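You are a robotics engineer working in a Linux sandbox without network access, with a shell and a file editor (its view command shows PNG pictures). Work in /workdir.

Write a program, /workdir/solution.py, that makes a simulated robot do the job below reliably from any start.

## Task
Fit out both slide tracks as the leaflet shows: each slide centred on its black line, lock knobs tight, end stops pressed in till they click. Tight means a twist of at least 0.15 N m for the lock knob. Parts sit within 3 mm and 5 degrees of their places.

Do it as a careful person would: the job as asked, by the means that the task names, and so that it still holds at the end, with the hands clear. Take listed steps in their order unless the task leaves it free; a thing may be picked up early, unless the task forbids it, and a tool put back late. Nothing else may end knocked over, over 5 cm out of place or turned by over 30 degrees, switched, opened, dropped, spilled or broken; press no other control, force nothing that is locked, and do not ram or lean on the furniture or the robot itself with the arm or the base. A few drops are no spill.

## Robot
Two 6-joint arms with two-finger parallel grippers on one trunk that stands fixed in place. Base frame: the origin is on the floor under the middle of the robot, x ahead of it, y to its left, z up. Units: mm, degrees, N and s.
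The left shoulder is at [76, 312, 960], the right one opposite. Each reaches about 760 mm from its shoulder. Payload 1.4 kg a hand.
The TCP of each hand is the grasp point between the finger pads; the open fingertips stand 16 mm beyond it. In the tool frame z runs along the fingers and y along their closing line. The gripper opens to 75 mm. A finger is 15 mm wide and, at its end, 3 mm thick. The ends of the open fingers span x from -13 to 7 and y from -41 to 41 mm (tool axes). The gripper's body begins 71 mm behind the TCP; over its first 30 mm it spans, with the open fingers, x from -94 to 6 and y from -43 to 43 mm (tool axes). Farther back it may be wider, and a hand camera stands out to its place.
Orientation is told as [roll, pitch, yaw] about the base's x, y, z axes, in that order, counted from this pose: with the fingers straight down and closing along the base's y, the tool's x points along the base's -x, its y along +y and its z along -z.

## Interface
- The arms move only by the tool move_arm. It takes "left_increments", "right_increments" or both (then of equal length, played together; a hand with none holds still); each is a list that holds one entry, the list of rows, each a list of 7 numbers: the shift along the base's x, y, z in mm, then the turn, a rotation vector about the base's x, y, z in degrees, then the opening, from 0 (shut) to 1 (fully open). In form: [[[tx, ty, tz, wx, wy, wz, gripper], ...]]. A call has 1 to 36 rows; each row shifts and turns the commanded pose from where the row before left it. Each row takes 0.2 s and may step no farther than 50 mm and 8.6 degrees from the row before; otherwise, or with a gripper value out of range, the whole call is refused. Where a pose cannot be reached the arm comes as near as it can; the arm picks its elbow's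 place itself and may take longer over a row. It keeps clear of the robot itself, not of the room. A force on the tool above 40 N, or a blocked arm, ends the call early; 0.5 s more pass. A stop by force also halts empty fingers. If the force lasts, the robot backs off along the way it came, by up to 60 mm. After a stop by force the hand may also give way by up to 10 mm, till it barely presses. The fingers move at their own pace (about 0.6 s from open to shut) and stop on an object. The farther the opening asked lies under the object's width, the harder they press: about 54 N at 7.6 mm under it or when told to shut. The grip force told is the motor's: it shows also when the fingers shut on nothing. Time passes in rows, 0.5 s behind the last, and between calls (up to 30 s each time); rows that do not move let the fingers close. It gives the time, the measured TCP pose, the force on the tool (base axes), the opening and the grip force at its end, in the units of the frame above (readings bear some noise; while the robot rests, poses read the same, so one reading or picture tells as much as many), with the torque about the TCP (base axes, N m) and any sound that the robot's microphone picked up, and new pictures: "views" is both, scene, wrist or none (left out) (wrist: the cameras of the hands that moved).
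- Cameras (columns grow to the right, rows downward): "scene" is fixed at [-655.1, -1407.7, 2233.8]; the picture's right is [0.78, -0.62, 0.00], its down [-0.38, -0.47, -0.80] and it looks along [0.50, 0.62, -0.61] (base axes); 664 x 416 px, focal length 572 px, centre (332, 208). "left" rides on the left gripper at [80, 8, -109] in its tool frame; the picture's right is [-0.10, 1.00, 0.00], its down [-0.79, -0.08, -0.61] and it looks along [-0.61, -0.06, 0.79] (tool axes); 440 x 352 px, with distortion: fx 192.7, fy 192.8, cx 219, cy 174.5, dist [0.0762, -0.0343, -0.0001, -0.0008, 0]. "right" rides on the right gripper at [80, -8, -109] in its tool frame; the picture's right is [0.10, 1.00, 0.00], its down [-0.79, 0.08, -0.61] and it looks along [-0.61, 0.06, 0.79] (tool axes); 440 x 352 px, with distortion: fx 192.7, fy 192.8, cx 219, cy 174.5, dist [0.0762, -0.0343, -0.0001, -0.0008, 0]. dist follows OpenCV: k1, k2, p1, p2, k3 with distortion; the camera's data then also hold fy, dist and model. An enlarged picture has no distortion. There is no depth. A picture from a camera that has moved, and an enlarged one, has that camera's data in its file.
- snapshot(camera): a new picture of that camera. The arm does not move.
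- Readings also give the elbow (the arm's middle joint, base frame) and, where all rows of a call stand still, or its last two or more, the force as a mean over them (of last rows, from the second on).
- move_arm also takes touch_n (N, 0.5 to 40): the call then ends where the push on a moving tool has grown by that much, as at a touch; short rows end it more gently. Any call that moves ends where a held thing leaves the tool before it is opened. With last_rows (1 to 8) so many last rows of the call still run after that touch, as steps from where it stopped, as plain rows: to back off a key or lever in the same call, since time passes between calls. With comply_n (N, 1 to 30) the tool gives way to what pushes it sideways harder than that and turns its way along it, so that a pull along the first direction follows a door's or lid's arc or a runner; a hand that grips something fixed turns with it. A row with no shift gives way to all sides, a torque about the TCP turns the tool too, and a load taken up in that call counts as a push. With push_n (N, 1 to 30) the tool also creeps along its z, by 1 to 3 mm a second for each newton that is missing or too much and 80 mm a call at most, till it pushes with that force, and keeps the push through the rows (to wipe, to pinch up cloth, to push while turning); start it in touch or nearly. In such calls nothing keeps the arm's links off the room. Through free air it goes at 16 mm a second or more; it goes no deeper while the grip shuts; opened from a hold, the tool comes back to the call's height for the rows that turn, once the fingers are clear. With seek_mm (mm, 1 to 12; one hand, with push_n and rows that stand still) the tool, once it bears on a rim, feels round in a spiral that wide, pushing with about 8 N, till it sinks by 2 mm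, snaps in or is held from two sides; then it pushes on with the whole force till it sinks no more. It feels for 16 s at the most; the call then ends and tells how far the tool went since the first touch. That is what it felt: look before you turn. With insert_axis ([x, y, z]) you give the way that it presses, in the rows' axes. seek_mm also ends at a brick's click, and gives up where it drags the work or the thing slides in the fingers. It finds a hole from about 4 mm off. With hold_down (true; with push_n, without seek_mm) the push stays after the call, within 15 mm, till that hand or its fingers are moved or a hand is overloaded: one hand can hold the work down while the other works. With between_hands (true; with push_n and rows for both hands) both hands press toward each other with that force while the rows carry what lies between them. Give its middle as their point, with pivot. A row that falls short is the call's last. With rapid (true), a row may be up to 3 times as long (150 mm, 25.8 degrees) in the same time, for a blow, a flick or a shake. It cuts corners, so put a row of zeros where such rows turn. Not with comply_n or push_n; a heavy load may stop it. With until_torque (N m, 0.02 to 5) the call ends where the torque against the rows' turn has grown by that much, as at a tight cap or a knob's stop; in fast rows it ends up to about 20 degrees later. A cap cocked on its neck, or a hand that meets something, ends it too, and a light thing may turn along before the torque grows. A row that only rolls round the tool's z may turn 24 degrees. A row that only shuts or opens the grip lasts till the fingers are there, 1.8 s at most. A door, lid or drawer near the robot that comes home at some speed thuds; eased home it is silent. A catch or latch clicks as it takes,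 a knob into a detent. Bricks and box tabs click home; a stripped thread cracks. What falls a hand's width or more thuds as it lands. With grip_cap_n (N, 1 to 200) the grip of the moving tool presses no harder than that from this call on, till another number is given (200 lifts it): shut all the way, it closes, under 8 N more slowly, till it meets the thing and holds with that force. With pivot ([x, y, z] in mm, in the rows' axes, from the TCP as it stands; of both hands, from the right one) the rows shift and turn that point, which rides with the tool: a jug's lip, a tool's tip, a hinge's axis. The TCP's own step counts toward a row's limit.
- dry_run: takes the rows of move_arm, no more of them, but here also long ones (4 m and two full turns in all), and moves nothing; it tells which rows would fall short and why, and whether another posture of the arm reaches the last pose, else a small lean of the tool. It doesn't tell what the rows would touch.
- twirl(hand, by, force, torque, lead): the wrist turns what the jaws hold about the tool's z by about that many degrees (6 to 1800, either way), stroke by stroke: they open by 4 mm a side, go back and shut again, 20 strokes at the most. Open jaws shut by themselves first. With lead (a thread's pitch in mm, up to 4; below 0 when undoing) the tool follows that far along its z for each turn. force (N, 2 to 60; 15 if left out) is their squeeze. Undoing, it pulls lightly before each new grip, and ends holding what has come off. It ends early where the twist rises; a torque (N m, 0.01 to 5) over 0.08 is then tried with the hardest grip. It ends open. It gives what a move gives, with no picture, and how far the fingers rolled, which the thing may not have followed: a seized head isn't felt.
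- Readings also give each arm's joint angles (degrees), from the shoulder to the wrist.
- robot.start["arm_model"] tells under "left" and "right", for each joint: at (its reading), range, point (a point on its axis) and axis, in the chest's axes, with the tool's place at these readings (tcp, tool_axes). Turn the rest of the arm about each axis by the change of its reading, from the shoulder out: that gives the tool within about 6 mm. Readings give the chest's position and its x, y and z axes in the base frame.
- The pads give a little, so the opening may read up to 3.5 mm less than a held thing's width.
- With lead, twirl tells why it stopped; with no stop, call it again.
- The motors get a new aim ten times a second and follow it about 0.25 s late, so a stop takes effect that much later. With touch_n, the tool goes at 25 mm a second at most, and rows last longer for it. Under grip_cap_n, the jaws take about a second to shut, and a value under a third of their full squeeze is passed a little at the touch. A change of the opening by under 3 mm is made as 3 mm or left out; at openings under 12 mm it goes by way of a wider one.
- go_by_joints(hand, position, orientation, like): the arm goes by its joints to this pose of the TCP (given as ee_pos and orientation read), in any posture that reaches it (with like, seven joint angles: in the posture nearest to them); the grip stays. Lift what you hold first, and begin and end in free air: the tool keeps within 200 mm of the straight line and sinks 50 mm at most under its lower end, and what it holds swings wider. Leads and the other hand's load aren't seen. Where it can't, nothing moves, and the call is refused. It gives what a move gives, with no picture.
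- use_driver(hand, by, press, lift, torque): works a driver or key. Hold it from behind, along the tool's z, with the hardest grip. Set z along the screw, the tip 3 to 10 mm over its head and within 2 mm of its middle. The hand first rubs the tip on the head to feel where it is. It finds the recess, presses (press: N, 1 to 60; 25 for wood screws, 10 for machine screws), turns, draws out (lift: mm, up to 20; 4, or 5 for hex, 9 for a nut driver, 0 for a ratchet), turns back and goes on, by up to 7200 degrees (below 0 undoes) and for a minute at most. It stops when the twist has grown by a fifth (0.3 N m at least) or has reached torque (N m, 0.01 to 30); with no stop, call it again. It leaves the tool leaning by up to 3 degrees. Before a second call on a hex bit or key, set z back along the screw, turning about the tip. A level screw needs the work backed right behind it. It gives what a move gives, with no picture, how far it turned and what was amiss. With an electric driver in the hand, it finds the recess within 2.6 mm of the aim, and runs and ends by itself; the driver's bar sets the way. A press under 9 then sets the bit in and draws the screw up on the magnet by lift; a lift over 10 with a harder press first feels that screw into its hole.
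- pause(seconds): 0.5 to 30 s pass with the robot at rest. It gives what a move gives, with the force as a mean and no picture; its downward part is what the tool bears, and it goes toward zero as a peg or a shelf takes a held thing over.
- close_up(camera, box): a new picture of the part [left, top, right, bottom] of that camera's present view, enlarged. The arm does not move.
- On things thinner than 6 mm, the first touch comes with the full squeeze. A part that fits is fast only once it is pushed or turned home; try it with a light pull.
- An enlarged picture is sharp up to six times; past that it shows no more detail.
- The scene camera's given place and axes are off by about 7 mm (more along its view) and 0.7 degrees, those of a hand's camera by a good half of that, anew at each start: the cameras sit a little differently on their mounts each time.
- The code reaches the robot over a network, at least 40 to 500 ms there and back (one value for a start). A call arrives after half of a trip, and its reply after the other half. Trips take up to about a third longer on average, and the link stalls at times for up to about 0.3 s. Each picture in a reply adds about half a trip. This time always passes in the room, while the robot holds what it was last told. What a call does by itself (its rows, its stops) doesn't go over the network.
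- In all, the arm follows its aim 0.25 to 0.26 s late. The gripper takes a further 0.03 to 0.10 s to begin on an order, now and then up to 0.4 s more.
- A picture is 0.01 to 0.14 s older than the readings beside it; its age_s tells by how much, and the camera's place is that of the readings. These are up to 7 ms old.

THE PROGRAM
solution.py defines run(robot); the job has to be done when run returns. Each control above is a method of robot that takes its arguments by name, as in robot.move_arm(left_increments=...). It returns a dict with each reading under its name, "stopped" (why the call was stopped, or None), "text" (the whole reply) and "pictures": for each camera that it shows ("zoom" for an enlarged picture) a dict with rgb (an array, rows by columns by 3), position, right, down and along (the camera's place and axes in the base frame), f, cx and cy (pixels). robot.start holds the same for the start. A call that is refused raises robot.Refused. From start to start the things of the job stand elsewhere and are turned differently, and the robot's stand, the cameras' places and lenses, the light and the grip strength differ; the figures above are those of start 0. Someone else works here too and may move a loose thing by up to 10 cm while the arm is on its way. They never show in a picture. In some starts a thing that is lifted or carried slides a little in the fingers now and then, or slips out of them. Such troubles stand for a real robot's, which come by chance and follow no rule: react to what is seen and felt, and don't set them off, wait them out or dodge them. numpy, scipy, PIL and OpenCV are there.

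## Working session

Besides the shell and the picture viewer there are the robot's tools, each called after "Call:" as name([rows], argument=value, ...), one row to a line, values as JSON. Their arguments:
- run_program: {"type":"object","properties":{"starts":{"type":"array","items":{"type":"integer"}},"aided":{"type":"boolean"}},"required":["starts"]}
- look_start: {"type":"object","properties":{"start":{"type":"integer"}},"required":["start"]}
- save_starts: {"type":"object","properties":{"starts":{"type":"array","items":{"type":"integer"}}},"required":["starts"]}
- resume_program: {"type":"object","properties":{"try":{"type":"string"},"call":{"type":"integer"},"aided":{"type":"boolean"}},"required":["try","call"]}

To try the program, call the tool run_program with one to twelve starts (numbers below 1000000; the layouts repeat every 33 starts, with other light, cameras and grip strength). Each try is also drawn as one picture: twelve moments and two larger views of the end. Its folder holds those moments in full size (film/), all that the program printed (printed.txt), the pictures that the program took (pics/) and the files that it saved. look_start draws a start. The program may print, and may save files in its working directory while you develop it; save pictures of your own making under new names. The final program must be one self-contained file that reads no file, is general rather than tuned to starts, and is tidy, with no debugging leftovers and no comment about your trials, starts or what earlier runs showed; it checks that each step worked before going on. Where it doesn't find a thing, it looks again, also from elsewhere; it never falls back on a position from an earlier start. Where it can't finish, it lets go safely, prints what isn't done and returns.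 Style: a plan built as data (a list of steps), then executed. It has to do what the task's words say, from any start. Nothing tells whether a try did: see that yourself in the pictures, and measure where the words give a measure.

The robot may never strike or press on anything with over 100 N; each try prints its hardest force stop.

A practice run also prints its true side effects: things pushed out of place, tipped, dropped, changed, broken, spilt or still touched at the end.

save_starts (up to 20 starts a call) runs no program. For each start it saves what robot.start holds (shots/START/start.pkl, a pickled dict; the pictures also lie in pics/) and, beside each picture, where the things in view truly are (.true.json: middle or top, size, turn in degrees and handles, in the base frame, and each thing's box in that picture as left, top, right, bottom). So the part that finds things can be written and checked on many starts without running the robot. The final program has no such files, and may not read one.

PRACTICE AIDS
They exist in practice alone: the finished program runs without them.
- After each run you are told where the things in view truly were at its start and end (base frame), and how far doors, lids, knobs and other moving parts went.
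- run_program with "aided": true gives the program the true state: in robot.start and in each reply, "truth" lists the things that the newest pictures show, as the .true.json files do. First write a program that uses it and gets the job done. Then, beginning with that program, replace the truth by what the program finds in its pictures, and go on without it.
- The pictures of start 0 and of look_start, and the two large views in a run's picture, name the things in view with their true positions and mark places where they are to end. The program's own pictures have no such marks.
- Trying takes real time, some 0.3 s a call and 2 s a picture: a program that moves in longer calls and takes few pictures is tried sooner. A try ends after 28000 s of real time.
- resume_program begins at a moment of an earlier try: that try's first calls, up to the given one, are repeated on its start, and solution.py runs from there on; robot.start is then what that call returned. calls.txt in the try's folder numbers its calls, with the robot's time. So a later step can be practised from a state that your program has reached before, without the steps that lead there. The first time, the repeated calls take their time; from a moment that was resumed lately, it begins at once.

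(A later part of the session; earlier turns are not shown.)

```bash
cd /workdir; cat src/h_fit.py src/z_run.py
```

```text
# ---------------------------------------------------------------- putting the parts on the tracks

CAGE_ROOM, SET_BACK, STUCK = 8.0, 16.0, 13.0
LOW_LEVEL, CAGE_LEVEL, HIGH_LEVEL = 6.0, 14.5, 17.5
ENTERED = -100.0
ON_PEG, IN_HOLE, ROOF = 8.4, 1.4, 23.2
PRESSES = (21, 27, 32, 36)
TWIST_GRIP, TWIST, TIGHT, STEP = 35, 0.3, 0.25, 15


def leaning(lean):
    """The tool with its pads at the origin, closing along y and leaning about y."""
    return turn(1, lean) @ TOOL_DOWN @ pose(-PAD)


def along_track(level):
    """Poses of the tool on a slide or stop that close along the track, the fingers' lowest corner at this level."""
    return np.array([pose(Z * (level + 7 * math.cos(math.radians(lean)) + 6 * abs(math.sin(math.radians(lean)))))
                     @ turn(2, flip) @ leaning(lean) for lean in np.arange(-60, 61, 7.5) for flip in (-90, 90)])


CAGES, PRESSERS = along_track(CAGE_LEVEL), along_track(ROOF + IN_HOLE)
KNOB_CAGES = pose(BOSS * X) @ along_track(KNOB_HOME - 3)
TWISTS = np.array([pose(Z * 1.5) @ leaning(lean) @ pose(4 * X) for lean in range(-50, 51, 5)])


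class Fitter(Hands):
    def prepare(self):
        """Learns both arms' errors and finds the parts."""
        for arm in self.arms:
            if len(arm.sightings) < 5:
                arm.sightings.clear()
                self.calibrate(arm)
                self.survey(arm)
        for arm in self.arms[::-1]:
            self.survey(arm)

    def seated(self, kind, x, y):
        """The part of this kind that sits on the track at x, if any; of the end stops, the one at the end y."""
        return next((part for part in self.parts if part.kind is kind and part.is_on(x)
                     and (kind is not END_STOP or abs(part.frame[1, 3] - y) < 4)), None)

    def loose(self, kind, near):
        """The nearest part of this kind that is still to be fitted."""
        for lie, searcher in [(AS_LAID, None), *itertools.product((TUMBLED, PROPPED), self.arms)]:
            if searcher:
                self.survey(searcher, lie, looks=6)
            parts = [part for part in self.parts if part.kind is kind and not part.fast
                     and (kind is END_STOP or not part.fitted)]
            if parts:
                return min(parts, key=lambda part: norm(part.middle - near[:3, 3]))
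        raise Trouble(f"no {kind.name} is to be seen")

    def look_at(self, arm, part, sink=2.0):
        """Finds a part on the board again, if need be from farther up."""
        if not self.locate(arm, part, self.see_all(arm, part.middle), sink=sink):
            self.withdraw(arm)
            if not self.locate(arm, part, self.see_all(arm, part.middle), 20, sink):
                self.lose(arm, part)

    # Slides.

    def plan_push(self, part, x, y, riders):
        """The arm, its cage and opening, and the end of the first stretch of a slide's cheapest way along the track.

        A car with too little room before or behind it is moved by its knob.
        """
        start, terrain = part.frame[1, 3], self.terrain([part] + riders)
        stations = np.linspace(start, y, int(abs(y - start) / 20) + 2)
        frames = np.array([on_track(x, station) for station in stations])
        options = [(arm, cages, length + CAGE_ROOM, cost) for arm in self.arms
                   for cages, length, cost in [(CAGES, part.kind.length, 0)] + [(KNOB_CAGES, 24.5, 3) for _ in riders]]
        costs = np.hstack([effort(arm, terrain, frames, cages, opening) + cost for arm, cages, opening, cost in options])
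        rest = np.zeros(len(stations))
        for first in range(len(stations) - 2, -1, -1):
            ways = np.maximum.accumulate(costs[first:])[1:] + 2 + rest[first + 1:, None]
            rest[first] = ways.min()
        if not np.isfinite(rest[0]):
            raise Trouble(f"the {part.kind.name} cannot be reached on its track")
        ways += np.repeat([0.0 if option[0] is self.busy else 0.7 for option in options], len(CAGES))
        last, choice = np.unravel_index(ways.argmin(), ways.shape)
        arm, cages, opening, _ = options[choice // len(CAGES)]
        return arm, cages[choice % len(CAGES)], opening, stations[last + 1]

    def shove(self, arm, goal, pace):
        """Takes the tool along the track. A slide that catches is eased and rocked sideways; False if it stays caught."""
        for sway in (0, 4, 7, 10):
            if sway:
                short = difference(arm.tool, goal)[1]
                arm.bear([(pose([share * sway, -short, 0]) @ goal, 0.5 * np.sign(short) * Y) for share in (0, 1, -1)], PAD, pace=4)
            arm.glide(goal, pace=pace, free=False)
            if abs(difference(arm.tool, goal)[1]) < STUCK:
                return True
        return False

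    def enter(self, part, x):
        """Pushes a slide onto a track with one finger: low at first, then raised over the track's nose and peg hole.

        The hand is tilted, which keeps the other finger clear above the track.
        """
        half = part.kind.length / 2
        opening = min(2 * half + 28, OPEN)

        def stations():
            behind, meeting, nose = part.frame[1, 3] - half - 6, -TRACK_END - 2 * half, -TRACK_END - 8
            way = [(x, meeting, LOW_LEVEL), (x, nose, LOW_LEVEL), (x, nose + 1, HIGH_LEVEL), (x, ENTERED, HIGH_LEVEL)]
            way = [station for station in way[:-1] if station[1] > behind + 8] + way[-1:]
            return [on_track(*station) for station in [(part.frame[0, 3], behind, way[0][2])] + way]

        arm, pusher = self.cheapest(stations(), turn(1, 12) @ pose(-X * opening / 2) @ along_track(0), opening, part)
        self.take_up(arm, opening)
        self.hover(arm, stations()[0] @ pusher, 40)
        self.look_at(arm, part)
        if not (part.is_on(x) or part.faces(x)):
            raise Replan(f"the {part.kind.name} is not in line with its track")
        first, *onward = stations()
        arm.glide(pose(Z * 16) @ first @ pusher)
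        arm.settle(first @ pusher, (1.5, 2.5, 2), tries=4)
        going = all(self.shove(arm, station @ pusher, 6) for station in onward)
        reached = (arm.tool @ inv(pusher))[1, 3]
        part.frame = on_track(x, reached + half - 5 * (not going))
        arm.glide(on_track(x, reached - (3 if going else 9), HIGH_LEVEL) @ pusher, free=False)
        self.withdraw(arm)
        self.look_at(arm, part)
        return going

    def push(self, part, x, y, riders=()):
        """Moves a slide along a track toward y between loosely open jaws, as far as one arm does well."""
        arm, cage, opening, end = self.plan_push(part, x, y, list(riders))
        self.take_up(arm, opening)
        self.hover(arm, on_track(x, part.frame[1, 3]) @ cage, 52 if riders else 36)
        self.look_at(arm, part)
        if not part.is_on(x):
            raise Replan(f"the {part.kind.name} is not on its track")
        at = part.frame[1, 3]
        arm.glide(pose(Z * 14) @ on_track(x, at) @ cage)
        arm.settle(on_track(x, at) @ cage, (2, 2, 1.2), tries=4)
        lead = math.copysign(CAGE_ROOM / 2 - 0.8, end - at)
        going = all(self.shove(arm, on_track(x, station + lead) @ cage, 15)
                    for station in np.linspace(at, end, int(abs(end - at) / 70) + 2)[1:])
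        for _ in range(7):
            part.frame = on_track(x, apply(arm.tool, PAD)[1] + apply(cage, PAD)[0] - math.copysign(CAGE_ROOM / 2, lead))
            with self.look_in_touch(arm, part.middle) as view:
                seen = self.locate(arm, part, view)
            miss, moved, at = end - part.frame[1, 3], abs(part.frame[1, 3] - at) > 0.5, part.frame[1, 3]
            if not (seen and going and end == y and 0.7 < abs(miss) < STUCK):
                break
            more = 0.9 * miss if moved else math.copysign(max(abs(miss), 2), miss)
            lead = lead + more if miss * lead > 0 else math.copysign(CAGE_ROOM / 2, miss)
            going = self.shove(arm, on_track(x, end + lead) @ cage, 3)
        arm.glide(on_track(x, part.frame[1, 3]) @ cage, free=False)
        for rider in riders:
            rider.frame[:2, 3] = apply(part.frame, BOSS)[:2]
        self.withdraw(arm, 60 if riders else HOVER)
        self.look_at(arm, part)
        return going

    def centre(self, part, x, y, riders=(), tolerance=1.3):
        """Brings a slide to its line. After a push that was too weak to move it, the next one aims beyond the line."""
        aim = y
        for tries in range(8):
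            at = part.frame[1, 3]
            if abs(at - y) < tolerance + 0.15 * max(tries - 3, 0):
                return
            outside = at - part.kind.length / 2 < ENTERED - 15
            if not (self.enter(part, x) if outside else self.push(part, x, aim, riders)):
                raise Trouble(f"the {part.kind.name} is caught on its way")
            aim = aim + np.clip(y - at, -2, 2) if abs(part.frame[1, 3] - at) < 0.8 else y
        raise Trouble(f"the {part.kind.name} does not come to rest on its line")

    def fit_slide(self, kind, x, y):
        start = on_track(x, -TRACK_END - SET_BACK - kind.length / 2)
        part = self.seated(kind, x, y) or self.loose(kind, start)
        if not (part.is_on(x) or part.faces(x)):
            self.put_down(*self.fetch(part, start), tolerance=1.2)
            if not part.faces(x):
                raise Replan(f"the {kind.name} does not stand in line with its track")
        self.centre(part, x, y)

    # End stops.

    def straddle(self, arm, target):
        """Sets the held stop astride the rail: tilted, its lower leg feels for the rail's side, then the other drops."""
        def placed(side, aside, level, tilt, yaw=0):
            shift = target[:3, 3] * [1, 1, 0] + [side * aside, 0, level]
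            return pose(shift) @ turn(2, yaw) @ turn(1, side * tilt) @ pose(rotation=target[:3, :3])

        side = SIDES[self.cost_of(arm, np.array([placed(side, 5, 12, 10) for side in SIDES])).argmin()]
        down, inward = -1.5 * Z, -2.5 * side * X
        steps = [(placed(side, 5, 8, 10), down)] + [(placed(side, -3, 7, 10, yaw), down + inward) for yaw in (0, 3, -3, 3, -3, 0)]
        steps += [(placed(side, -2, 6, 0), down + inward / 2), (placed(side, 0, 6, 0), down)]
        for _ in range(3):
            back, peg = inv(arm.held), apply(arm.held, Z * 4)
            arm.glide(placed(side, 5, 20, 10) @ back)
            arm.settle(placed(side, 5, 18, 10) @ back, 1.5, peg, tries=3)
            arm.bear([(frame @ back, force) for frame, force in steps], peg, pace=6)
            with self.look_in_touch(arm, target[:3, 3] + 12 * Z) as view:
                self.check_load(arm)
                self.see_load(arm, view)
                seen = arm.tool @ arm.held
            if seen[2, 3] < ON_PEG + 2.4 and abs(seen[0, 3] - target[0, 3]) < 5 and seen[2, 2] > 0.99:
                return
            self.withdraw(arm, 16)
        raise Trouble("the end stop does not go astride the rail")

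    def find_hole(self, arm, target):
        """Loosens the jaws and slides the stop to and fro on the rail till its peg drops into the hole."""
        part, tool, width = arm.load, pose(Z * (ON_PEG - target[2, 3])) @ target @ inv(arm.held), END_STOP.length
        arm.glide(tool, free=False)
        arm.load, part.frame, shift = None, pose(-3 * Z) @ target, 0.0
        arm.grip(width + 1.2)
        for reach in (0, 3.5, 5, 7):
            if reach:
                way = np.array([pose(Y * (shift + share * reach)) @ tool for share in (-0.5, -1, 0, 0.5, 1, 0)])
                arm.drive(arm.solve(way), pace=1.5, free=False)
            with self.look_in_touch(arm, part.middle) as view:
                if not self.locate(arm, part, view, sink=5):
                    break
            if part.frame[2, 3] < (ON_PEG + IN_HOLE) / 2 or part.frame[2, 3] > ON_PEG + 3 or not part.in_line(target[0, 3]):
                break
            shift += float(np.clip(target[1, 3] - part.frame[1, 3], -4, 4))
        arm.grip(width + 10)
        self.withdraw(arm, 30)
        self.look_at(arm, part, sink=5)

    def press(self, part, x, y):
        """Presses a stop home with the shut fingertips, harder each time till it clicks."""
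        arm, presser = self.cheapest([on_track(x, y)], PRESSERS, 0, part)
        self.take_up(arm, 0)
        tool = on_track(x, y) @ presser
        tip = np.array([-6 * np.clip(10 * tool[2, 0], -1, 1), 0, 16])
        tool = pose([x, y, ROOF + IN_HOLE] - apply(tool, tip)) @ tool
        self.hover(arm, tool, 20)
        self.look_at(arm, part, sink=5)
        if not part.is_on(x):
            raise Replan("the end stop is not in its hole")
        arm.heard = ""
        for force in PRESSES:
            arm.settle(pose(Z * 6) @ tool, 1.5, tip, tries=4)
            arm.bear([(tool, -2 * Z)], tip, pace=4)
            pushes = [(pose(-Z * share * force / 2) @ tool, -Z * share * force) for share in (0.9, 0.95, 0.98, 1, 0.98, 0)]
            arm.bear(pushes, tip, pace=40)
            part.fast = "snap" in arm.heard or "click" in arm.heard
            if part.fast:
                break
        self.withdraw(arm)
        if not part.fast:
            raise Trouble("the end stop does not click")
        part.frame = on_track(x, y)

    def fit_stop(self, x, y):
        if not self.seated(END_STOP, x, y):
            above = on_track(x, y, ON_PEG - 1)
            arm, target = self.fetch(self.loose(END_STOP, above), above)
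            self.bring_over(arm, target)
            self.straddle(arm, target)
            self.find_hole(arm, target)
        part = self.seated(END_STOP, x, y)
        if not part:
            raise Replan("the end stop's peg has not found its hole")
        self.press(part, x, y)

    # Lock knobs.

    def insert(self, knob, car):
        """Stands a knob in a car's boss. Where the pin misses the hole, it tries again in ever wider circles."""
        arm, target = self.fetch(knob, car.frame @ pose(BOSS - PIN_TIP))
        self.bring_over(arm, target)

        def placed(shift):
            return pose(apply(car.frame, BOSS) - PIN_TIP + shift, target[:3, :3]) @ inv(arm.held)

        for radius in (0, 2, 3, 4, 3, 5):
            arm.settle(placed(Z * 6), 2, apply(arm.held, PIN_TIP), tries=2)
            view = self.see_all(arm, apply(car.frame, BOSS + Z * 10))
            self.check_load(arm)
            self.see_load(arm, view)
            self.locate(arm, car, view, reach=5)
            tip = apply(arm.held, PIN_TIP)
            arm.settle(placed(Z * 3), (1, 1, 2), tip, tries=4)
            circle = [(placed(shift - 4 * Z), -Z) for shift in ring((0, 0, 0), radius, count=8)[[*range(8), 0]] if radius]
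            arm.bear([(placed(-3 * Z), 0 * Z)] + circle + [(placed(-8 * Z), -1.5 * Z)], tip, pace=3)
            with self.look_in_touch(arm, apply(car.frame, BOSS + Z * 10)) as view:
                self.see_load(arm, view)
                miss = apply(arm.tool @ arm.held, PIN_TIP) - apply(car.frame, BOSS)
            if norm(miss[:2]) < 5.5 and abs(miss[2] + PIN_FREE) < PIN_FREE / 2:
                arm.glide(pose(Z) @ arm.tool, free=False)
                self.let_go(arm, arm.gap + JAW_ROOM)
                knob.frame = pose(apply(car.frame, BOSS) - PIN_TIP - PIN_FREE * Z)
                return self.look_at(arm, knob, sink=4)
            self.withdraw(arm, 16 - min(miss[2], 0))
        raise Trouble("the lock knob's pin does not find the boss")

    def plan_twist(self, knob):
        """The arm and its tool's poses, in the knob's place, along the best clockwise stroke."""
        frames, terrain = knob.frame @ turn(2, -np.arange(0, 360, STEP)), self.terrain([knob])
        costs = np.hstack([effort(arm, terrain, frames, TWISTS, 40, hover=8) + 0.5 * (arm is not self.busy) for arm in self.arms])
        spans = np.arange(1, 11)
        totals = np.maximum.accumulate([np.maximum(costs, np.roll(costs, -span, axis=0)) for span in spans]) + 20 / spans[:, None, None]
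        if not np.isfinite(totals.min()):
            raise Trouble("the lock knob cannot be reached in its boss")
        span, first, choice = np.unravel_index(totals.argmin(), totals.shape)
        stroke = turn(2, -STEP * np.arange(first, first + span + 2)) @ TWISTS[choice % len(TWISTS)]
        return self.arms[choice // len(TWISTS)], stroke

    def twist(self, knob, car, strokes):
        """Turns a knob by so many strokes (below 0: undoing), or till it is tight."""
        knob.frame = pose(knob.frame[:3, 3])
        arm, stroke = self.plan_twist(knob)
        stroke, middle, opening = stroke[::np.sign(strokes)], len(stroke) // 2, 40
        self.take_up(arm, opening)
        tool = knob.frame @ stroke[middle]
        self.travel(arm, self.lifted(arm, arm.solve(tool), tool[2, 3] + 30)[0])
        self.look_at_knob(arm, knob, car)
        arm.glide(knob.frame @ stroke[middle])
        knob.fast, back = False, stroke[middle::-1]
        for _ in range(abs(strokes)):
            arm.drive(arm.solve(knob.frame @ back), pace=25)
            if norm(apply(arm.tool, PAD) - apply(knob.frame @ stroke[0], PAD)) > 3:
                arm.settle(knob.frame @ stroke[0], 2.0, tries=3)
            arm.grip(0, grip_cap_n=TWIST_GRIP)
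            if arm.gap < 20:
                raise Trouble("the fingers did not shut on the lock knob")
            if strokes < 0:
                arm.drive(arm.solve(knob.frame @ stroke[1:]), 15.5, False)
            elif not arm.drive(arm.solve(knob.frame @ stroke[1:]), 15.5, False, until_torque=0.2) or arm.torque > TIGHT:
                knob.fast = self.tighten(arm)
            arm.grip(opening, grip_cap_n=200)
            if knob.fast:
                break
            back = stroke[np.argmin([norm(rotvec(inv(step) @ arm.tool)) for step in stroke])::-1]
        self.withdraw(arm, 30)
        self.look_at_knob(arm, knob, car)

    def look_at_knob(self, arm, knob, car):
        """Finds a car again and the height of the knob in its boss."""
        view = self.see_all(arm, apply(car.frame, BOSS))
        if not self.locate(arm, car, view):
            self.look_at(arm, car)
            view = arm.close_up(knob.middle, 50)
        over_boss = apply(on_track(TRACK_X * np.sign(car.frame[0, 3]), car.frame[1, 3]), BOSS)[:2]
        knob.frame[:2, 3] = over_boss
        if not self.locate(arm, knob, view, sink=4):
            self.look_at(arm, knob, sink=4)
        if not knob.fitted:
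            raise Replan("the lock knob does not stand in its boss")
        knob.frame = pose([*over_boss, np.clip(knob.frame[2, 3], KNOB_HOME, KNOB_HOME + THREAD_LENGTH)])

    def tighten(self, arm):
        """Twists the gripped knob firmly; True if it holds against that, twice, without turning on."""
        before, joints = arm.tool, arm.joints
        for angle in (3, 4.5):
            goal = arm.solve(pose(apply(before, PAD)) @ turn(2, -angle) @ pose(-apply(before, PAD)) @ before)
            arm.drive([goal], 15, False, [arm.wind_up(joints, 0 * Z, PAD, -TWIST * Z)], hold=3)
            if arm.gap < 20 or arm.torque < TIGHT:
                return False
        return True

    def fit_knob(self, x):
        """Screws a knob in. Turning drags the car, so the car is centred again before the knob locks it."""
        car = self.seated(HINGE_CAR, x, 0)
        if not car:
            raise Trouble("the hinge car is not on its track")
        if not self.seated(LOCK_KNOB, x, 0):
            self.insert(self.loose(LOCK_KNOB, car.frame), car)
        knob = self.seated(LOCK_KNOB, x, 0)
        if not knob:
            raise Replan("the lock knob does not stand in its boss")
        for tries in range(12):
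            deep = knob.frame[2, 3] < KNOB_HOME + THREAD_LENGTH / 2
            if knob.fast and deep and abs(car.frame[1, 3]) < 1.2 + 0.08 * tries:
                return
            if knob.fast:
                self.twist(knob, car, -1)
            self.centre(car, x, 0, [knob], 1.1 if deep else 5)
            self.twist(knob, car, 4)
        raise Trouble("the lock knob does not lock its car on the line")

    # Mending and ending.

    def recover(self):
        """Frees the working hand after trouble: a load is put down, fingers round a part are opened and raised."""
        arm = self.busy
        if arm is None or not arm.sightings:
            return
        if arm.load and arm.gap > EMPTY:
            self.withdraw(arm)
            self.set_aside(arm)
        elif arm.load:
            self.check_load(arm)
        else:
            arm.grip(max(arm.gap + 8, arm.opening), grip_cap_n=200)
            if arm.tool[2, 3] < 90:
                self.withdraw(arm)

    def check_slides(self):
        """Looks at the slides that no knob holds once more, and puts them back on their lines if they have moved."""
        for kind, x, y in [step.arguments for step in PLAN if step.action is Fitter.fit_slide]:
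            part = self.seated(kind, x, y)
            if not part:
                raise Trouble(f"a {kind.name} is not on its track")
            if kind is not HINGE_CAR:
                arm, cage = self.cheapest([on_track(x, y)], CAGES, kind.length + CAGE_ROOM, part)
                self.take_up(arm, kind.length + CAGE_ROOM)
                self.hover(arm, on_track(x, y) @ cage)
                self.look_at(arm, part)
                if abs(part.frame[1, 3] - y) > 1.8:
                    self.centre(part, x, y)

    def park(self):
        self.give_way_to(None)


# ---------------------------------------------------------------- the plan

@dataclass
class Step:
    text: str
    action: object
    arguments: tuple = ()


PORT, STARBOARD = TRACK_X, -TRACK_X
TRACKS = {"port": PORT, "starboard": STARBOARD}
PLAN = [
    Step("find the board and the parts", Fitter.prepare),
    *(Step(f"press an end stop into the lettered end of the {name} track", Fitter.fit_stop, (x, STOP_Y))
      for name, x in TRACKS.items()),
    *(Step(f"slide a snap slide onto the {name} track", Fitter.fit_slide, (SNAP_SLIDE, x, 75)) for name, x in TRACKS.items()),
    *(Step(f"slide a hinge car onto the {name} track", Fitter.fit_slide, (HINGE_CAR, x, 0)) for name, x in TRACKS.items()),
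    Step("slide the red eye slide onto the port track", Fitter.fit_slide, (RED_EYE, PORT, -75)),
    Step("slide the green eye slide onto the starboard track", Fitter.fit_slide, (GREEN_EYE, STARBOARD, -75)),
    *(Step(f"screw a lock knob tight in the {name} hinge car", Fitter.fit_knob, (x,)) for name, x in TRACKS.items()),
    *(Step(f"press an end stop into the open end of the {name} track", Fitter.fit_stop, (x, -STOP_Y))
      for name, x in TRACKS.items()),
    Step("check that the slides are still on their lines", Fitter.check_slides),
    Step("take the hands clear", Fitter.park),
]
TRIES = 10


def attempt(robot, action, *arguments):
    """Runs an action; gives the trouble that it met, if any."""
    try:
        action(*arguments)
    except (Trouble, robot.Refused, ValueError, IndexError) as trouble:
        return trouble
    return None


def carry_out(robot, fitter, step):
    """Tries a step till it has worked. Each try goes on from what is known of the bench by then."""
    for _ in range(TRIES):
        trouble = attempt(robot, step.action, fitter, *step.arguments)
        if trouble is None:
            return True
        print(f"Trouble with '{step.text}': {trouble}")
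        if not isinstance(trouble, Replan):
            attempt(robot, fitter.recover)
    return False


def run(robot):
    fitter = Fitter(robot)
    for index, step in enumerate(PLAN):
        if not carry_out(robot, fitter, step):
            attempt(robot, fitter.recover)
            attempt(robot, fitter.park)
            print("Not done: " + "; ".join(left.text for left in PLAN[index:]))
            return
    print("Both slide tracks are fitted out.")
```

```bash
cd /workdir; cat src/a_geom.py src/b_vision.py
```

```text
"""Fits out two slide tracks with end stops, slides and lock knobs, as the leaflet shows.

All places are in the board's frame: origin in the middle of its top, y along the tracks toward the lettering,
z up. Each arm learns its own errors from pictures of the board, and every part is located in the hand's camera
before it is gripped, while it is held and after it is let go. Units: mm, degrees, N.
"""
import itertools
import math
from contextlib import contextmanager
from dataclasses import dataclass, field

import cv2
import numpy as np
from scipy.spatial import ConvexHull
from scipy.spatial.transform import Rotation


# ---------------------------------------------------------------- frames and the arm's kinematics

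X, Y, Z = np.eye(3)
inv = np.linalg.inv
norm = np.linalg.norm


def unit(vector):
    return np.asarray(vector, float) / norm(vector)


def rot(vector):
    return cv2.Rodrigues(np.radians(np.asarray(vector, float)))[0]


def rotvec(matrix):
    return Rotation.from_matrix(matrix[:3, :3]).as_rotvec(degrees=True)


def pose(position=(0, 0, 0), rotation=None):
    frame = np.eye(4)
    frame[:3, 3] = position
    if rotation is not None:
        frame[:3, :3] = rotation
    return frame


def turn(axis, degrees):
    """Frames turned about the x, y or z axis (0, 1, 2)."""
    angle = np.radians(degrees)
    frames = np.tile(np.eye(4), np.shape(angle) + (1, 1))
    a, b = (axis + 1) % 3, (axis + 2) % 3
    frames[..., a, a] = frames[..., b, b] = np.cos(angle)
    frames[..., b, a] = np.sin(angle)
    frames[..., a, b] = -np.sin(angle)
    return frames


def apply(frame, points):
    points = np.asarray(points, float)
    shift = frame[..., None, :3, 3] if points.ndim > 1 else frame[..., :3, 3]
    return points @ frame[..., :3, :3].swapaxes(-1, -2) + shift


def nudged(frame, step):
    """The frame shifted and turned in its own axes."""
    return frame @ pose(step[:3], rot(step[3:]))


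def offset(frame, other):
    """The step, in the frame's axes, that takes it to the other one."""
    change = inv(frame) @ other
    return np.concatenate([change[:3, 3], rotvec(change)])


def difference(frame, other):
    """The shift and the turn, in the outer axes, that take a frame to the other one."""
    return np.concatenate([other[:3, 3] - frame[:3, 3], rotvec(other[:3, :3] @ frame[:3, :3].T)])


def turn_between(a, b):
    """The shortest rotation that takes direction a to direction b."""
    axis = np.cross(unit(a), unit(b))
    sine = norm(axis)
    return np.eye(3) if sine < 1e-9 else rot(axis / sine * math.degrees(math.atan2(sine, unit(a) @ unit(b))))


def heading(vector):
    return math.degrees(math.atan2(vector[1], vector[0]))


TOOL_DOWN = turn(1, 180.0)
SHOULDER = {"left": pose([60, 300, 960]), "right": pose([60, -300, 960])}
SHOULDER_OUT, UPPER_ARM, FOREARM, ELBOW_BEND, WRIST = 20.0, 264.0, 252.2, 13.76, 73.4
WRIST_IN_TOOL = np.array([-44.0, 0.0, -166.9])
LINKS = [(2, pose(), 0.0), (1, pose(X * SHOULDER_OUT), 0.0), (1, pose(Z * UPPER_ARM), -ELBOW_BEND),
         (1, pose(Z * FOREARM), ELBOW_BEND), (0, pose(Z * WRIST), 0.0), (2, pose(), 0.0)]
JOINT_LOW = np.array([-148.0, -88.0, 2.0, -88.0, -88.0, -118.0])
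JOINT_HIGH = np.array([148.0, 118.0, 175.0, 88.0, 88.0, 118.0])


def link_frames(joints):
    """The frames behind the six joints and then the tool's, in the shoulder's frame."""
    frames = [pose()]
    for k, (axis, shift, bend) in enumerate(LINKS):
        frames.append(frames[-1] @ shift @ turn(axis, joints[..., k] + bend))
    return frames[1:] + [frames[-1] @ pose(-WRIST_IN_TOOL)]


def joints_for(tool):
    """The joint angles for tool poses in the shoulder's frame; not a number beyond the arm's length."""
    x, y, z = np.moveaxis(apply(tool, WRIST_IN_TOOL), -1, 0)
    swing = np.arctan2(y, x)
    local = turn(2, -np.degrees(swing)) @ tool
    pitch = np.arctan2(local[..., 0, 2], local[..., 2, 2]) % (2 * np.pi)
    side = -np.arcsin(np.clip(local[..., 1, 2], -1, 1))
    roll = np.arctan2(local[..., 1, 0], local[..., 1, 1])
    out, up = np.hypot(x, y) - SHOULDER_OUT - WRIST * np.sin(pitch), z - WRIST * np.cos(pitch)
    cosine = (out ** 2 + up ** 2 - UPPER_ARM ** 2 - FOREARM ** 2) / (2 * UPPER_ARM * FOREARM)
    bend = np.arccos(np.where(np.abs(cosine) <= 1, cosine, np.nan))
    shoulder = np.arctan2(out, up) - np.arctan2(FOREARM * np.sin(bend), UPPER_ARM + FOREARM * cosine)
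    elbow = bend + math.radians(ELBOW_BEND)
    return np.degrees(np.stack([swing, shoulder, elbow, pitch - shoulder - elbow, side, roll], axis=-1))


# ---------------------------------------------------------------- shapes and their edges

class Solid:
    """A convex body: its bounding planes and its edges (start, end, two face normals, rounding, outline side)."""

    def __init__(self, corners, edges=(), rounding=0.0):
        self.corners = np.asarray(corners, float)
        self.planes = np.unique(ConvexHull(self.corners).equations.round(5), axis=0)
        self.edges = edges
        self.rounding = rounding


def prism(outline, z0, z1, rounding=0.0):
    """An upright prism over a counter-clockwise outline."""
    low = np.array([[x, y, z0] for x, y in outline], float)
    high = low + Z * (z1 - z0)
    out = [unit(np.cross(low[(i + 1) % len(low)] - low[i], Z)) for i in range(len(low))]
    edges = []
    for i in range(len(low)):
        j = (i + 1) % len(low)
        edges += [(low[i], low[j], out[i], -Z, rounding, 0), (high[i], high[j], out[i], Z, rounding, 0),
                  (low[j], high[j], out[i], out[j], rounding, 0)]
    return Solid(np.vstack([low, high]), edges, rounding)


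def box(x0, x1, y0, y1, z0, z1, rounding=0.0):
    (x0, x1), (y0, y1) = sorted((x0, x1)), sorted((y0, y1))
    return prism([(x0, y0), (x1, y0), (x1, y1), (x0, y1)], z0, z1, rounding)


def ring(centre, radius, a=X, b=Y, count=16):
    angles = np.linspace(0, 2 * np.pi, count, endpoint=False)[:, None]
    return np.asarray(centre, float) + radius / math.cos(math.pi / count) * (np.cos(angles) * a + np.sin(angles) * b)


def stroke(start, end, normal=Z):
    return np.asarray(start, float), np.asarray(end, float), normal, normal, 0.0, 0


def drawn(loop, normal):
    """The edges of a closed line on a flat face."""
    return [stroke(a, b, normal) for a, b in zip(loop, np.roll(loop, -1, axis=0))]


def cylinder(x, y, radius, z0, z1):
    low, high = np.array([x, y, z0], float), np.array([x, y, z1], float)
    count = 16 if radius < 6 else 28
    edges = drawn(ring(low, radius, count=count), -Z) + drawn(ring(high, radius, count=count), Z)
    edges += [(low, high, X, X, radius, side) for side in (1, -1)]
    return Solid(np.vstack([ring(low, 0.98 * radius), ring(high, 0.98 * radius)]), edges)


def plain(solid):
    """The solid without edges: it only hides what is behind it."""
    return Solid(solid.corners)


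class Shape:
    """A union of solids, with points strung along its edges. The true edges may stray from them by the roughness."""

    def __init__(self, solids, lines=(), spacing=1.5, roughness=0.0):
        self.solids, self.roughness = solids, roughness
        self.corners = np.vstack([solid.corners for solid in solids])
        self.middle = (self.corners.min(0) + self.corners.max(0)) / 2
        self.planes = np.vstack([solid.planes for solid in solids])
        self.first_plane = np.cumsum([0] + [len(solid.planes) for solid in solids[:-1]])
        self.slack = np.concatenate([np.full(len(s.planes), 0.15 + 0.4 * s.rounding) for s in solids])
        edges = [edge for solid in solids for edge in solid.edges] + list(lines)
        if edges:
            self.string_points(edges, spacing)

    def string_points(self, edges, spacing):
        start, end, first, second, rounding, side = (np.array(column, float) for column in zip(*edges))
        counts = np.maximum(1, norm(end - start, axis=1) // spacing).astype(int)
        edge = np.repeat(np.arange(len(counts)), counts)
        share = np.concatenate([(np.arange(count) + 0.5) / count for count in counts])
        points = start[edge] + share[:, None] * (end - start)[edge]
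        across, outward = 0.4 * (first - second)[edge], 0.4 * (first + second)[edge]
        sharp = norm(across, axis=1) > 0.01
        seam = sharp & (self.contains(points + across) | self.contains(points - across)) & ~self.contains(points + outward)
        edge, self.points = edge[~seam], points[~seam]
        self.tangents = ((end - start) / norm(end - start, axis=1)[:, None])[edge]
        self.first, self.second, self.rounding, self.side = first[edge], second[edge], rounding[edge], side[edge]

    def contains(self, points):
        height = points @ self.planes[:, :3].T + self.planes[:, 3]
        return np.maximum.reduceat(height, self.first_plane, axis=1).min(1) < 0

    def hides(self, points, eye):
        """Which points the shape covers as seen from the eye (all in the shape's axes)."""
        here = points @ self.planes[:, :3].T + self.planes[:, 3] + self.slack
        rise = self.planes[:, :3] @ eye + self.planes[:, 3] + self.slack - here
        crossing = -here / np.where(np.abs(rise) < 1e-9, 1e-9, rise)
        enter = np.maximum.reduceat(np.where(rise < 0, crossing, 0.0), self.first_plane, axis=1)
        leave = np.minimum.reduceat(np.where(rise >= 0, crossing, 1.0), self.first_plane, axis=1)
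        return (np.maximum(enter, 0) < np.minimum(leave, 1)).any(1)

    def seen_from(self, eye):
        """The visible edge points, moved onto the rounded outline, and their directions."""
        ray = self.points - eye
        outward = self.first + self.second
        aside = np.cross(self.tangents, ray)
        aside /= norm(aside, axis=1)[:, None] + 1e-9
        round_side = self.side != 0
        aside *= np.where(round_side, self.side, np.sign((aside * outward).sum(1)))[:, None]
        on_outline = round_side | ((self.first * ray).sum(1) * (self.second * ray).sum(1) < 0)
        bulge = np.where(on_outline[:, None], aside, outward / math.sqrt(2)) - outward * ~round_side[:, None]
        points = self.points + self.rounding[:, None] * bulge
        visible = ~self.hides(points, eye)
        return points[visible], self.tangents[visible]


# ---------------------------------------------------------------- pictures, and fitting shapes to them

FULL_PICTURE = (0, 0, 440, 352)


class View:
    """An undistorted picture. Covers are (shape, pose in the camera) pairs that may stand in front of things."""

    BINS = 8

    def __init__(self, picture, covers=()):
        self.rgb = np.ascontiguousarray(picture["rgb"], np.uint8)
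        self.f = float(picture["f"])
        self.centre = np.array([picture["cx"], picture["cy"]], float) - 0.5
        self.size = np.array(self.rgb.shape[1::-1])
        self.covers = list(covers)
        smooth = cv2.GaussianBlur(np.sqrt(self.rgb.astype(np.float32) + 12) * 22, (0, 0), 0.8)
        self.gx = cv2.Scharr(smooth, cv2.CV_32F, 1, 0) / 32
        self.gy = cv2.Scharr(smooth, cv2.CV_32F, 0, 1) / 32
        self.slope = np.sqrt((self.gx ** 2 + self.gy ** 2).sum(2))
        self.grain = max(0.5, float(np.percentile(self.slope, 30)) * 1.15)
        self.responses = {}

    def project(self, points):
        return points[..., :2] / np.maximum(points[..., 2:], 1.0) * self.f + self.centre

    def ray(self, pixel):
        return np.append((np.asarray(pixel) - self.centre) / self.f, 1.0)

    def shows(self, points, covers=()):
        """Which points (camera axes) are in the picture and not covered."""
        pixels = self.project(points)
        shown = (points[:, 2] > 15) & (pixels > 2).all(1) & (pixels < self.size - 3).all(1)
        for shape, frame in self.covers + list(covers):
            back = inv(frame)
            shown[shown] = ~shape.hides(apply(back, points[shown]), back[:3, 3])
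        return shown

    def silhouette(self, placed):
        """A mask of the pixels that these (shape, pose in the camera) pairs fill."""
        mask = np.zeros(self.rgb.shape[:2], np.uint8)
        for shape, frame in placed:
            for solid in shape.solids:
                corners = apply(frame, solid.corners)
                if corners[:, 2].max() > 15:
                    cv2.fillConvexPoly(mask, cv2.convexHull(self.project(corners).round().astype(np.int32)), 1)
        return mask

    def shows_all_round(self, points, radius):
        """Which points (camera axes) have all that lies within the radius in the picture, beside the gripper."""
        room = cv2.distanceTransform(np.pad(1 - self.silhouette(self.covers), 1), cv2.DIST_L2, 3)
        u, v = np.clip(self.project(points) + 1, 0, self.size + 1).astype(int).T
        return room[v, u] * np.maximum(points[:, 2], 0) ** 1.5 > radius * self.f * np.sqrt(norm(points, axis=1))

    def outline(self, shape, frame, covers=()):
        """The visible edge points of a shape at this pose in the camera: in its axes, as pixels, and their normals."""
        points, tangents = shape.seen_from(inv(frame)[:3, 3])
        placed = apply(frame, points)
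        pixels = self.project(placed)
        along = self.project(placed + 0.1 * tangents @ frame[:3, :3].T) - pixels
        length = norm(along, axis=1)
        keep = self.shows(placed, covers) & (length * placed[:, 2] > 0.025 * self.f)
        return points[keep], pixels[keep], along[keep, ::-1] * [1, -1] / length[keep, None]

    def edges_near(self, pixels, normals, reach):
        """Offsets along each normal at which the picture has an edge of that direction, and their clearness."""
        steps = np.arange(-reach - 1, reach + 2, dtype=np.float32)
        grid = (pixels[:, None] + steps[None, :, None] * normals[:, None]).astype(np.float32)
        gx, gy = (cv2.remap(g, grid, None, cv2.INTER_CUBIC) for g in (self.gx, self.gy))
        nx, ny = normals[:, None, None, 0], normals[:, None, None, 1]
        across = norm(gx * nx + gy * ny, axis=2)
        along = norm(gx * ny - gy * nx, axis=2)[:, 1:-1]
        before, here, after = across[:, :-2], across[:, 1:-1], across[:, 2:]
        peak = (here > before) & (here >= after) & (here > 2.2 * along)
        offsets = steps[1:-1] + 0.5 * (after - before) / np.maximum(2 * here - before - after, 1e-6) * peak
        return offsets, peak * np.clip((here / self.grain - 2) / 4, 0, 1)

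    def response(self, shrink):
        """For each edge direction, a shrunken map of how near a clear edge of that direction is."""
        if shrink not in self.responses:
            maps = []
            for angle in np.arange(self.BINS) * np.pi / self.BINS:
                across = norm(self.gx * math.cos(angle) + self.gy * math.sin(angle), axis=2)
                along = norm(self.gy * math.cos(angle) - self.gx * math.sin(angle), axis=2)
                clear = np.clip(((across - 1.7 * along) / self.grain - 1.5) / 5, 0, 1).astype(np.float32)
                clear = cv2.dilate(clear, np.ones((shrink | 1, shrink | 1), np.uint8))
                maps.append(cv2.GaussianBlur(clear, (0, 0), 0.6 * shrink)[::shrink, ::shrink])
            maps = np.array(maps)
            self.responses[shrink] = maps - 0.6 * maps.mean(0)
        return self.responses[shrink]

    def best_swing(self, shape, frame, reach, covers=(), shrink=3):
        """The swing about the camera, of up to reach pixels, that brings a shape onto most edges; and its score."""
        _, pixels, normals = self.outline(shape, frame, covers)
        count = len(pixels)
        if count < 12:
            return pose(), 0.0
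        pixels, normals = pixels[::1 + count // 220], normals[::1 + count // 220]
        maps, reach = self.response(shrink), int(reach / shrink) + 1
        rows, columns = maps.shape[1:]
        bins = np.round(np.arctan2(normals[:, 1], normals[:, 0]) * self.BINS / np.pi).astype(int) % self.BINS
        total = np.zeros((2 * reach + 1, 2 * reach + 1), np.float32)
        for (u, v), k in zip((np.round(pixels / shrink).astype(int) - reach).tolist(), bins.tolist()):
            u0, v0, u1, v1 = max(u, 0), max(v, 0), min(u + 2 * reach + 1, columns), min(v + 2 * reach + 1, rows)
            total[v0 - v:v1 - v, u0 - u:u1 - u] += maps[k, v0:v1, u0:u1]
        shift = (np.array(np.unravel_index(total.argmax(), total.shape))[::-1] - reach) * shrink
        middle = pixels.mean(0)
        swing = turn_between(self.ray(middle), self.ray(middle + shift))
        return pose(rotation=swing), float(total.max()) / len(pixels) * count ** 0.3

    def colour_share(self, mask, colour):
        """The share of the masked pixels that have this colour."""
        hue, saturation, value = cv2.cvtColor(self.rgb, cv2.COLOR_RGB2HSV)[mask > 0].astype(float).T
        if not len(hue):
            return 0.0
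        if colour == "black":
            shade = value / np.percentile(self.rgb.max(2), 65)
            return float(np.mean((shade < 0.8) & (shade * saturation < 55)))
        if colour == "pale":
            return float(np.mean((saturation < 100) & (value > 0.3 * np.median(self.rgb.max(2)))))
        middle, width, least = {"yellow": (25, 8, 105), "red": (178, 10, 105), "green": (70, 22, 80)}[colour]
        return float(np.mean((np.abs((hue - middle + 90) % 180 - 90) <= width) & (saturation > least)))


@dataclass
class Fit:
    frame: np.ndarray
    score: float = 0.0
    count: int = 0
    information: np.ndarray = field(default_factory=lambda: np.zeros((6, 6)))

    @property
    def merit(self):
        return (self.score - 0.3) * self.count ** 0.4


def spread(shift, angle, axes=np.eye(3)):
    """The covariance of a pose with these standard errors along and about the given axes."""
    both = np.kron(np.eye(2), axes)
    return both @ np.diag(np.concatenate([np.broadcast_to(shift, 3), np.broadcast_to(angle, 3)]) ** 2.0) @ both.T


def carried(frame, covariance):
    """A pose's covariance in a frame's own axes, told in the outer ones."""
    adjoint = np.kron(np.eye(2), frame[:3, :3])
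    adjoint[:3, 3:] = np.radians(np.cross(frame[:3, 3], frame[:3, :3].T).T)
    return adjoint @ covariance @ adjoint.T


def fit_shape(views, shape, frame, covariance, reaches=(8, 5, 3, 2), anchor=None, covers=()):
    """Refines a shape's pose in the camera so that its edges lie on those of the pictures (all from one place).

    The covariance, in the shape's axes, ties the pose to the anchor. The score is the share of the outline that
    found an edge.
    """
    anchor, prior = frame if anchor is None else anchor, inv(covariance)
    slack = max(1.5, shape.roughness * views[0].f / max(frame[2, 3], 40))
    for reach in np.maximum(reaches, round(slack + 0.4)):
        found = []
        for view in views:
            points, pixels, normals = view.outline(shape, frame, covers)
            if len(points):
                offsets, clearness = view.edges_near(pixels, normals, reach)
                targets = offsets + ((pixels - view.centre) * normals).sum(1)[:, None]
                found.append((points, normals * view.f, targets, clearness))
        if sum(len(item[0]) for item in found) < 12:
            return Fit(frame)
        points, normals, targets, clearness = (np.concatenate(column) for column in zip(*found))
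        rows = np.arange(len(points))
        for width in np.geomspace(0.8 * reach, max(slack / 2.1, 0.25 * reach), 5):
            placed = apply(frame, points)
            reading = (placed[:, :2] * normals).sum(1) / placed[:, 2]
            misses = targets - reading[:, None]
            weights = clearness / (1 + (misses / width) ** 2) ** 2
            pick = weights.argmax(1)
            miss, weight = misses[rows, pick], weights[rows, pick] / (2 * width) ** 2
            slope = (np.column_stack([normals, -reading]) / placed[:, 2:]) @ frame[:3, :3]
            jacobian = np.hstack([slope, np.radians(np.cross(points, slope))])
            information = (jacobian.T * weight) @ jacobian
            pull = (jacobian.T * weight) @ miss + prior @ offset(frame, anchor)
            frame = nudged(frame, np.linalg.solve(information + prior, pull))
    score = np.minimum(2 * clearness[rows, pick], 1) * (np.abs(miss) < slack)
    return Fit(frame, float(score.mean()), len(points), information)
```

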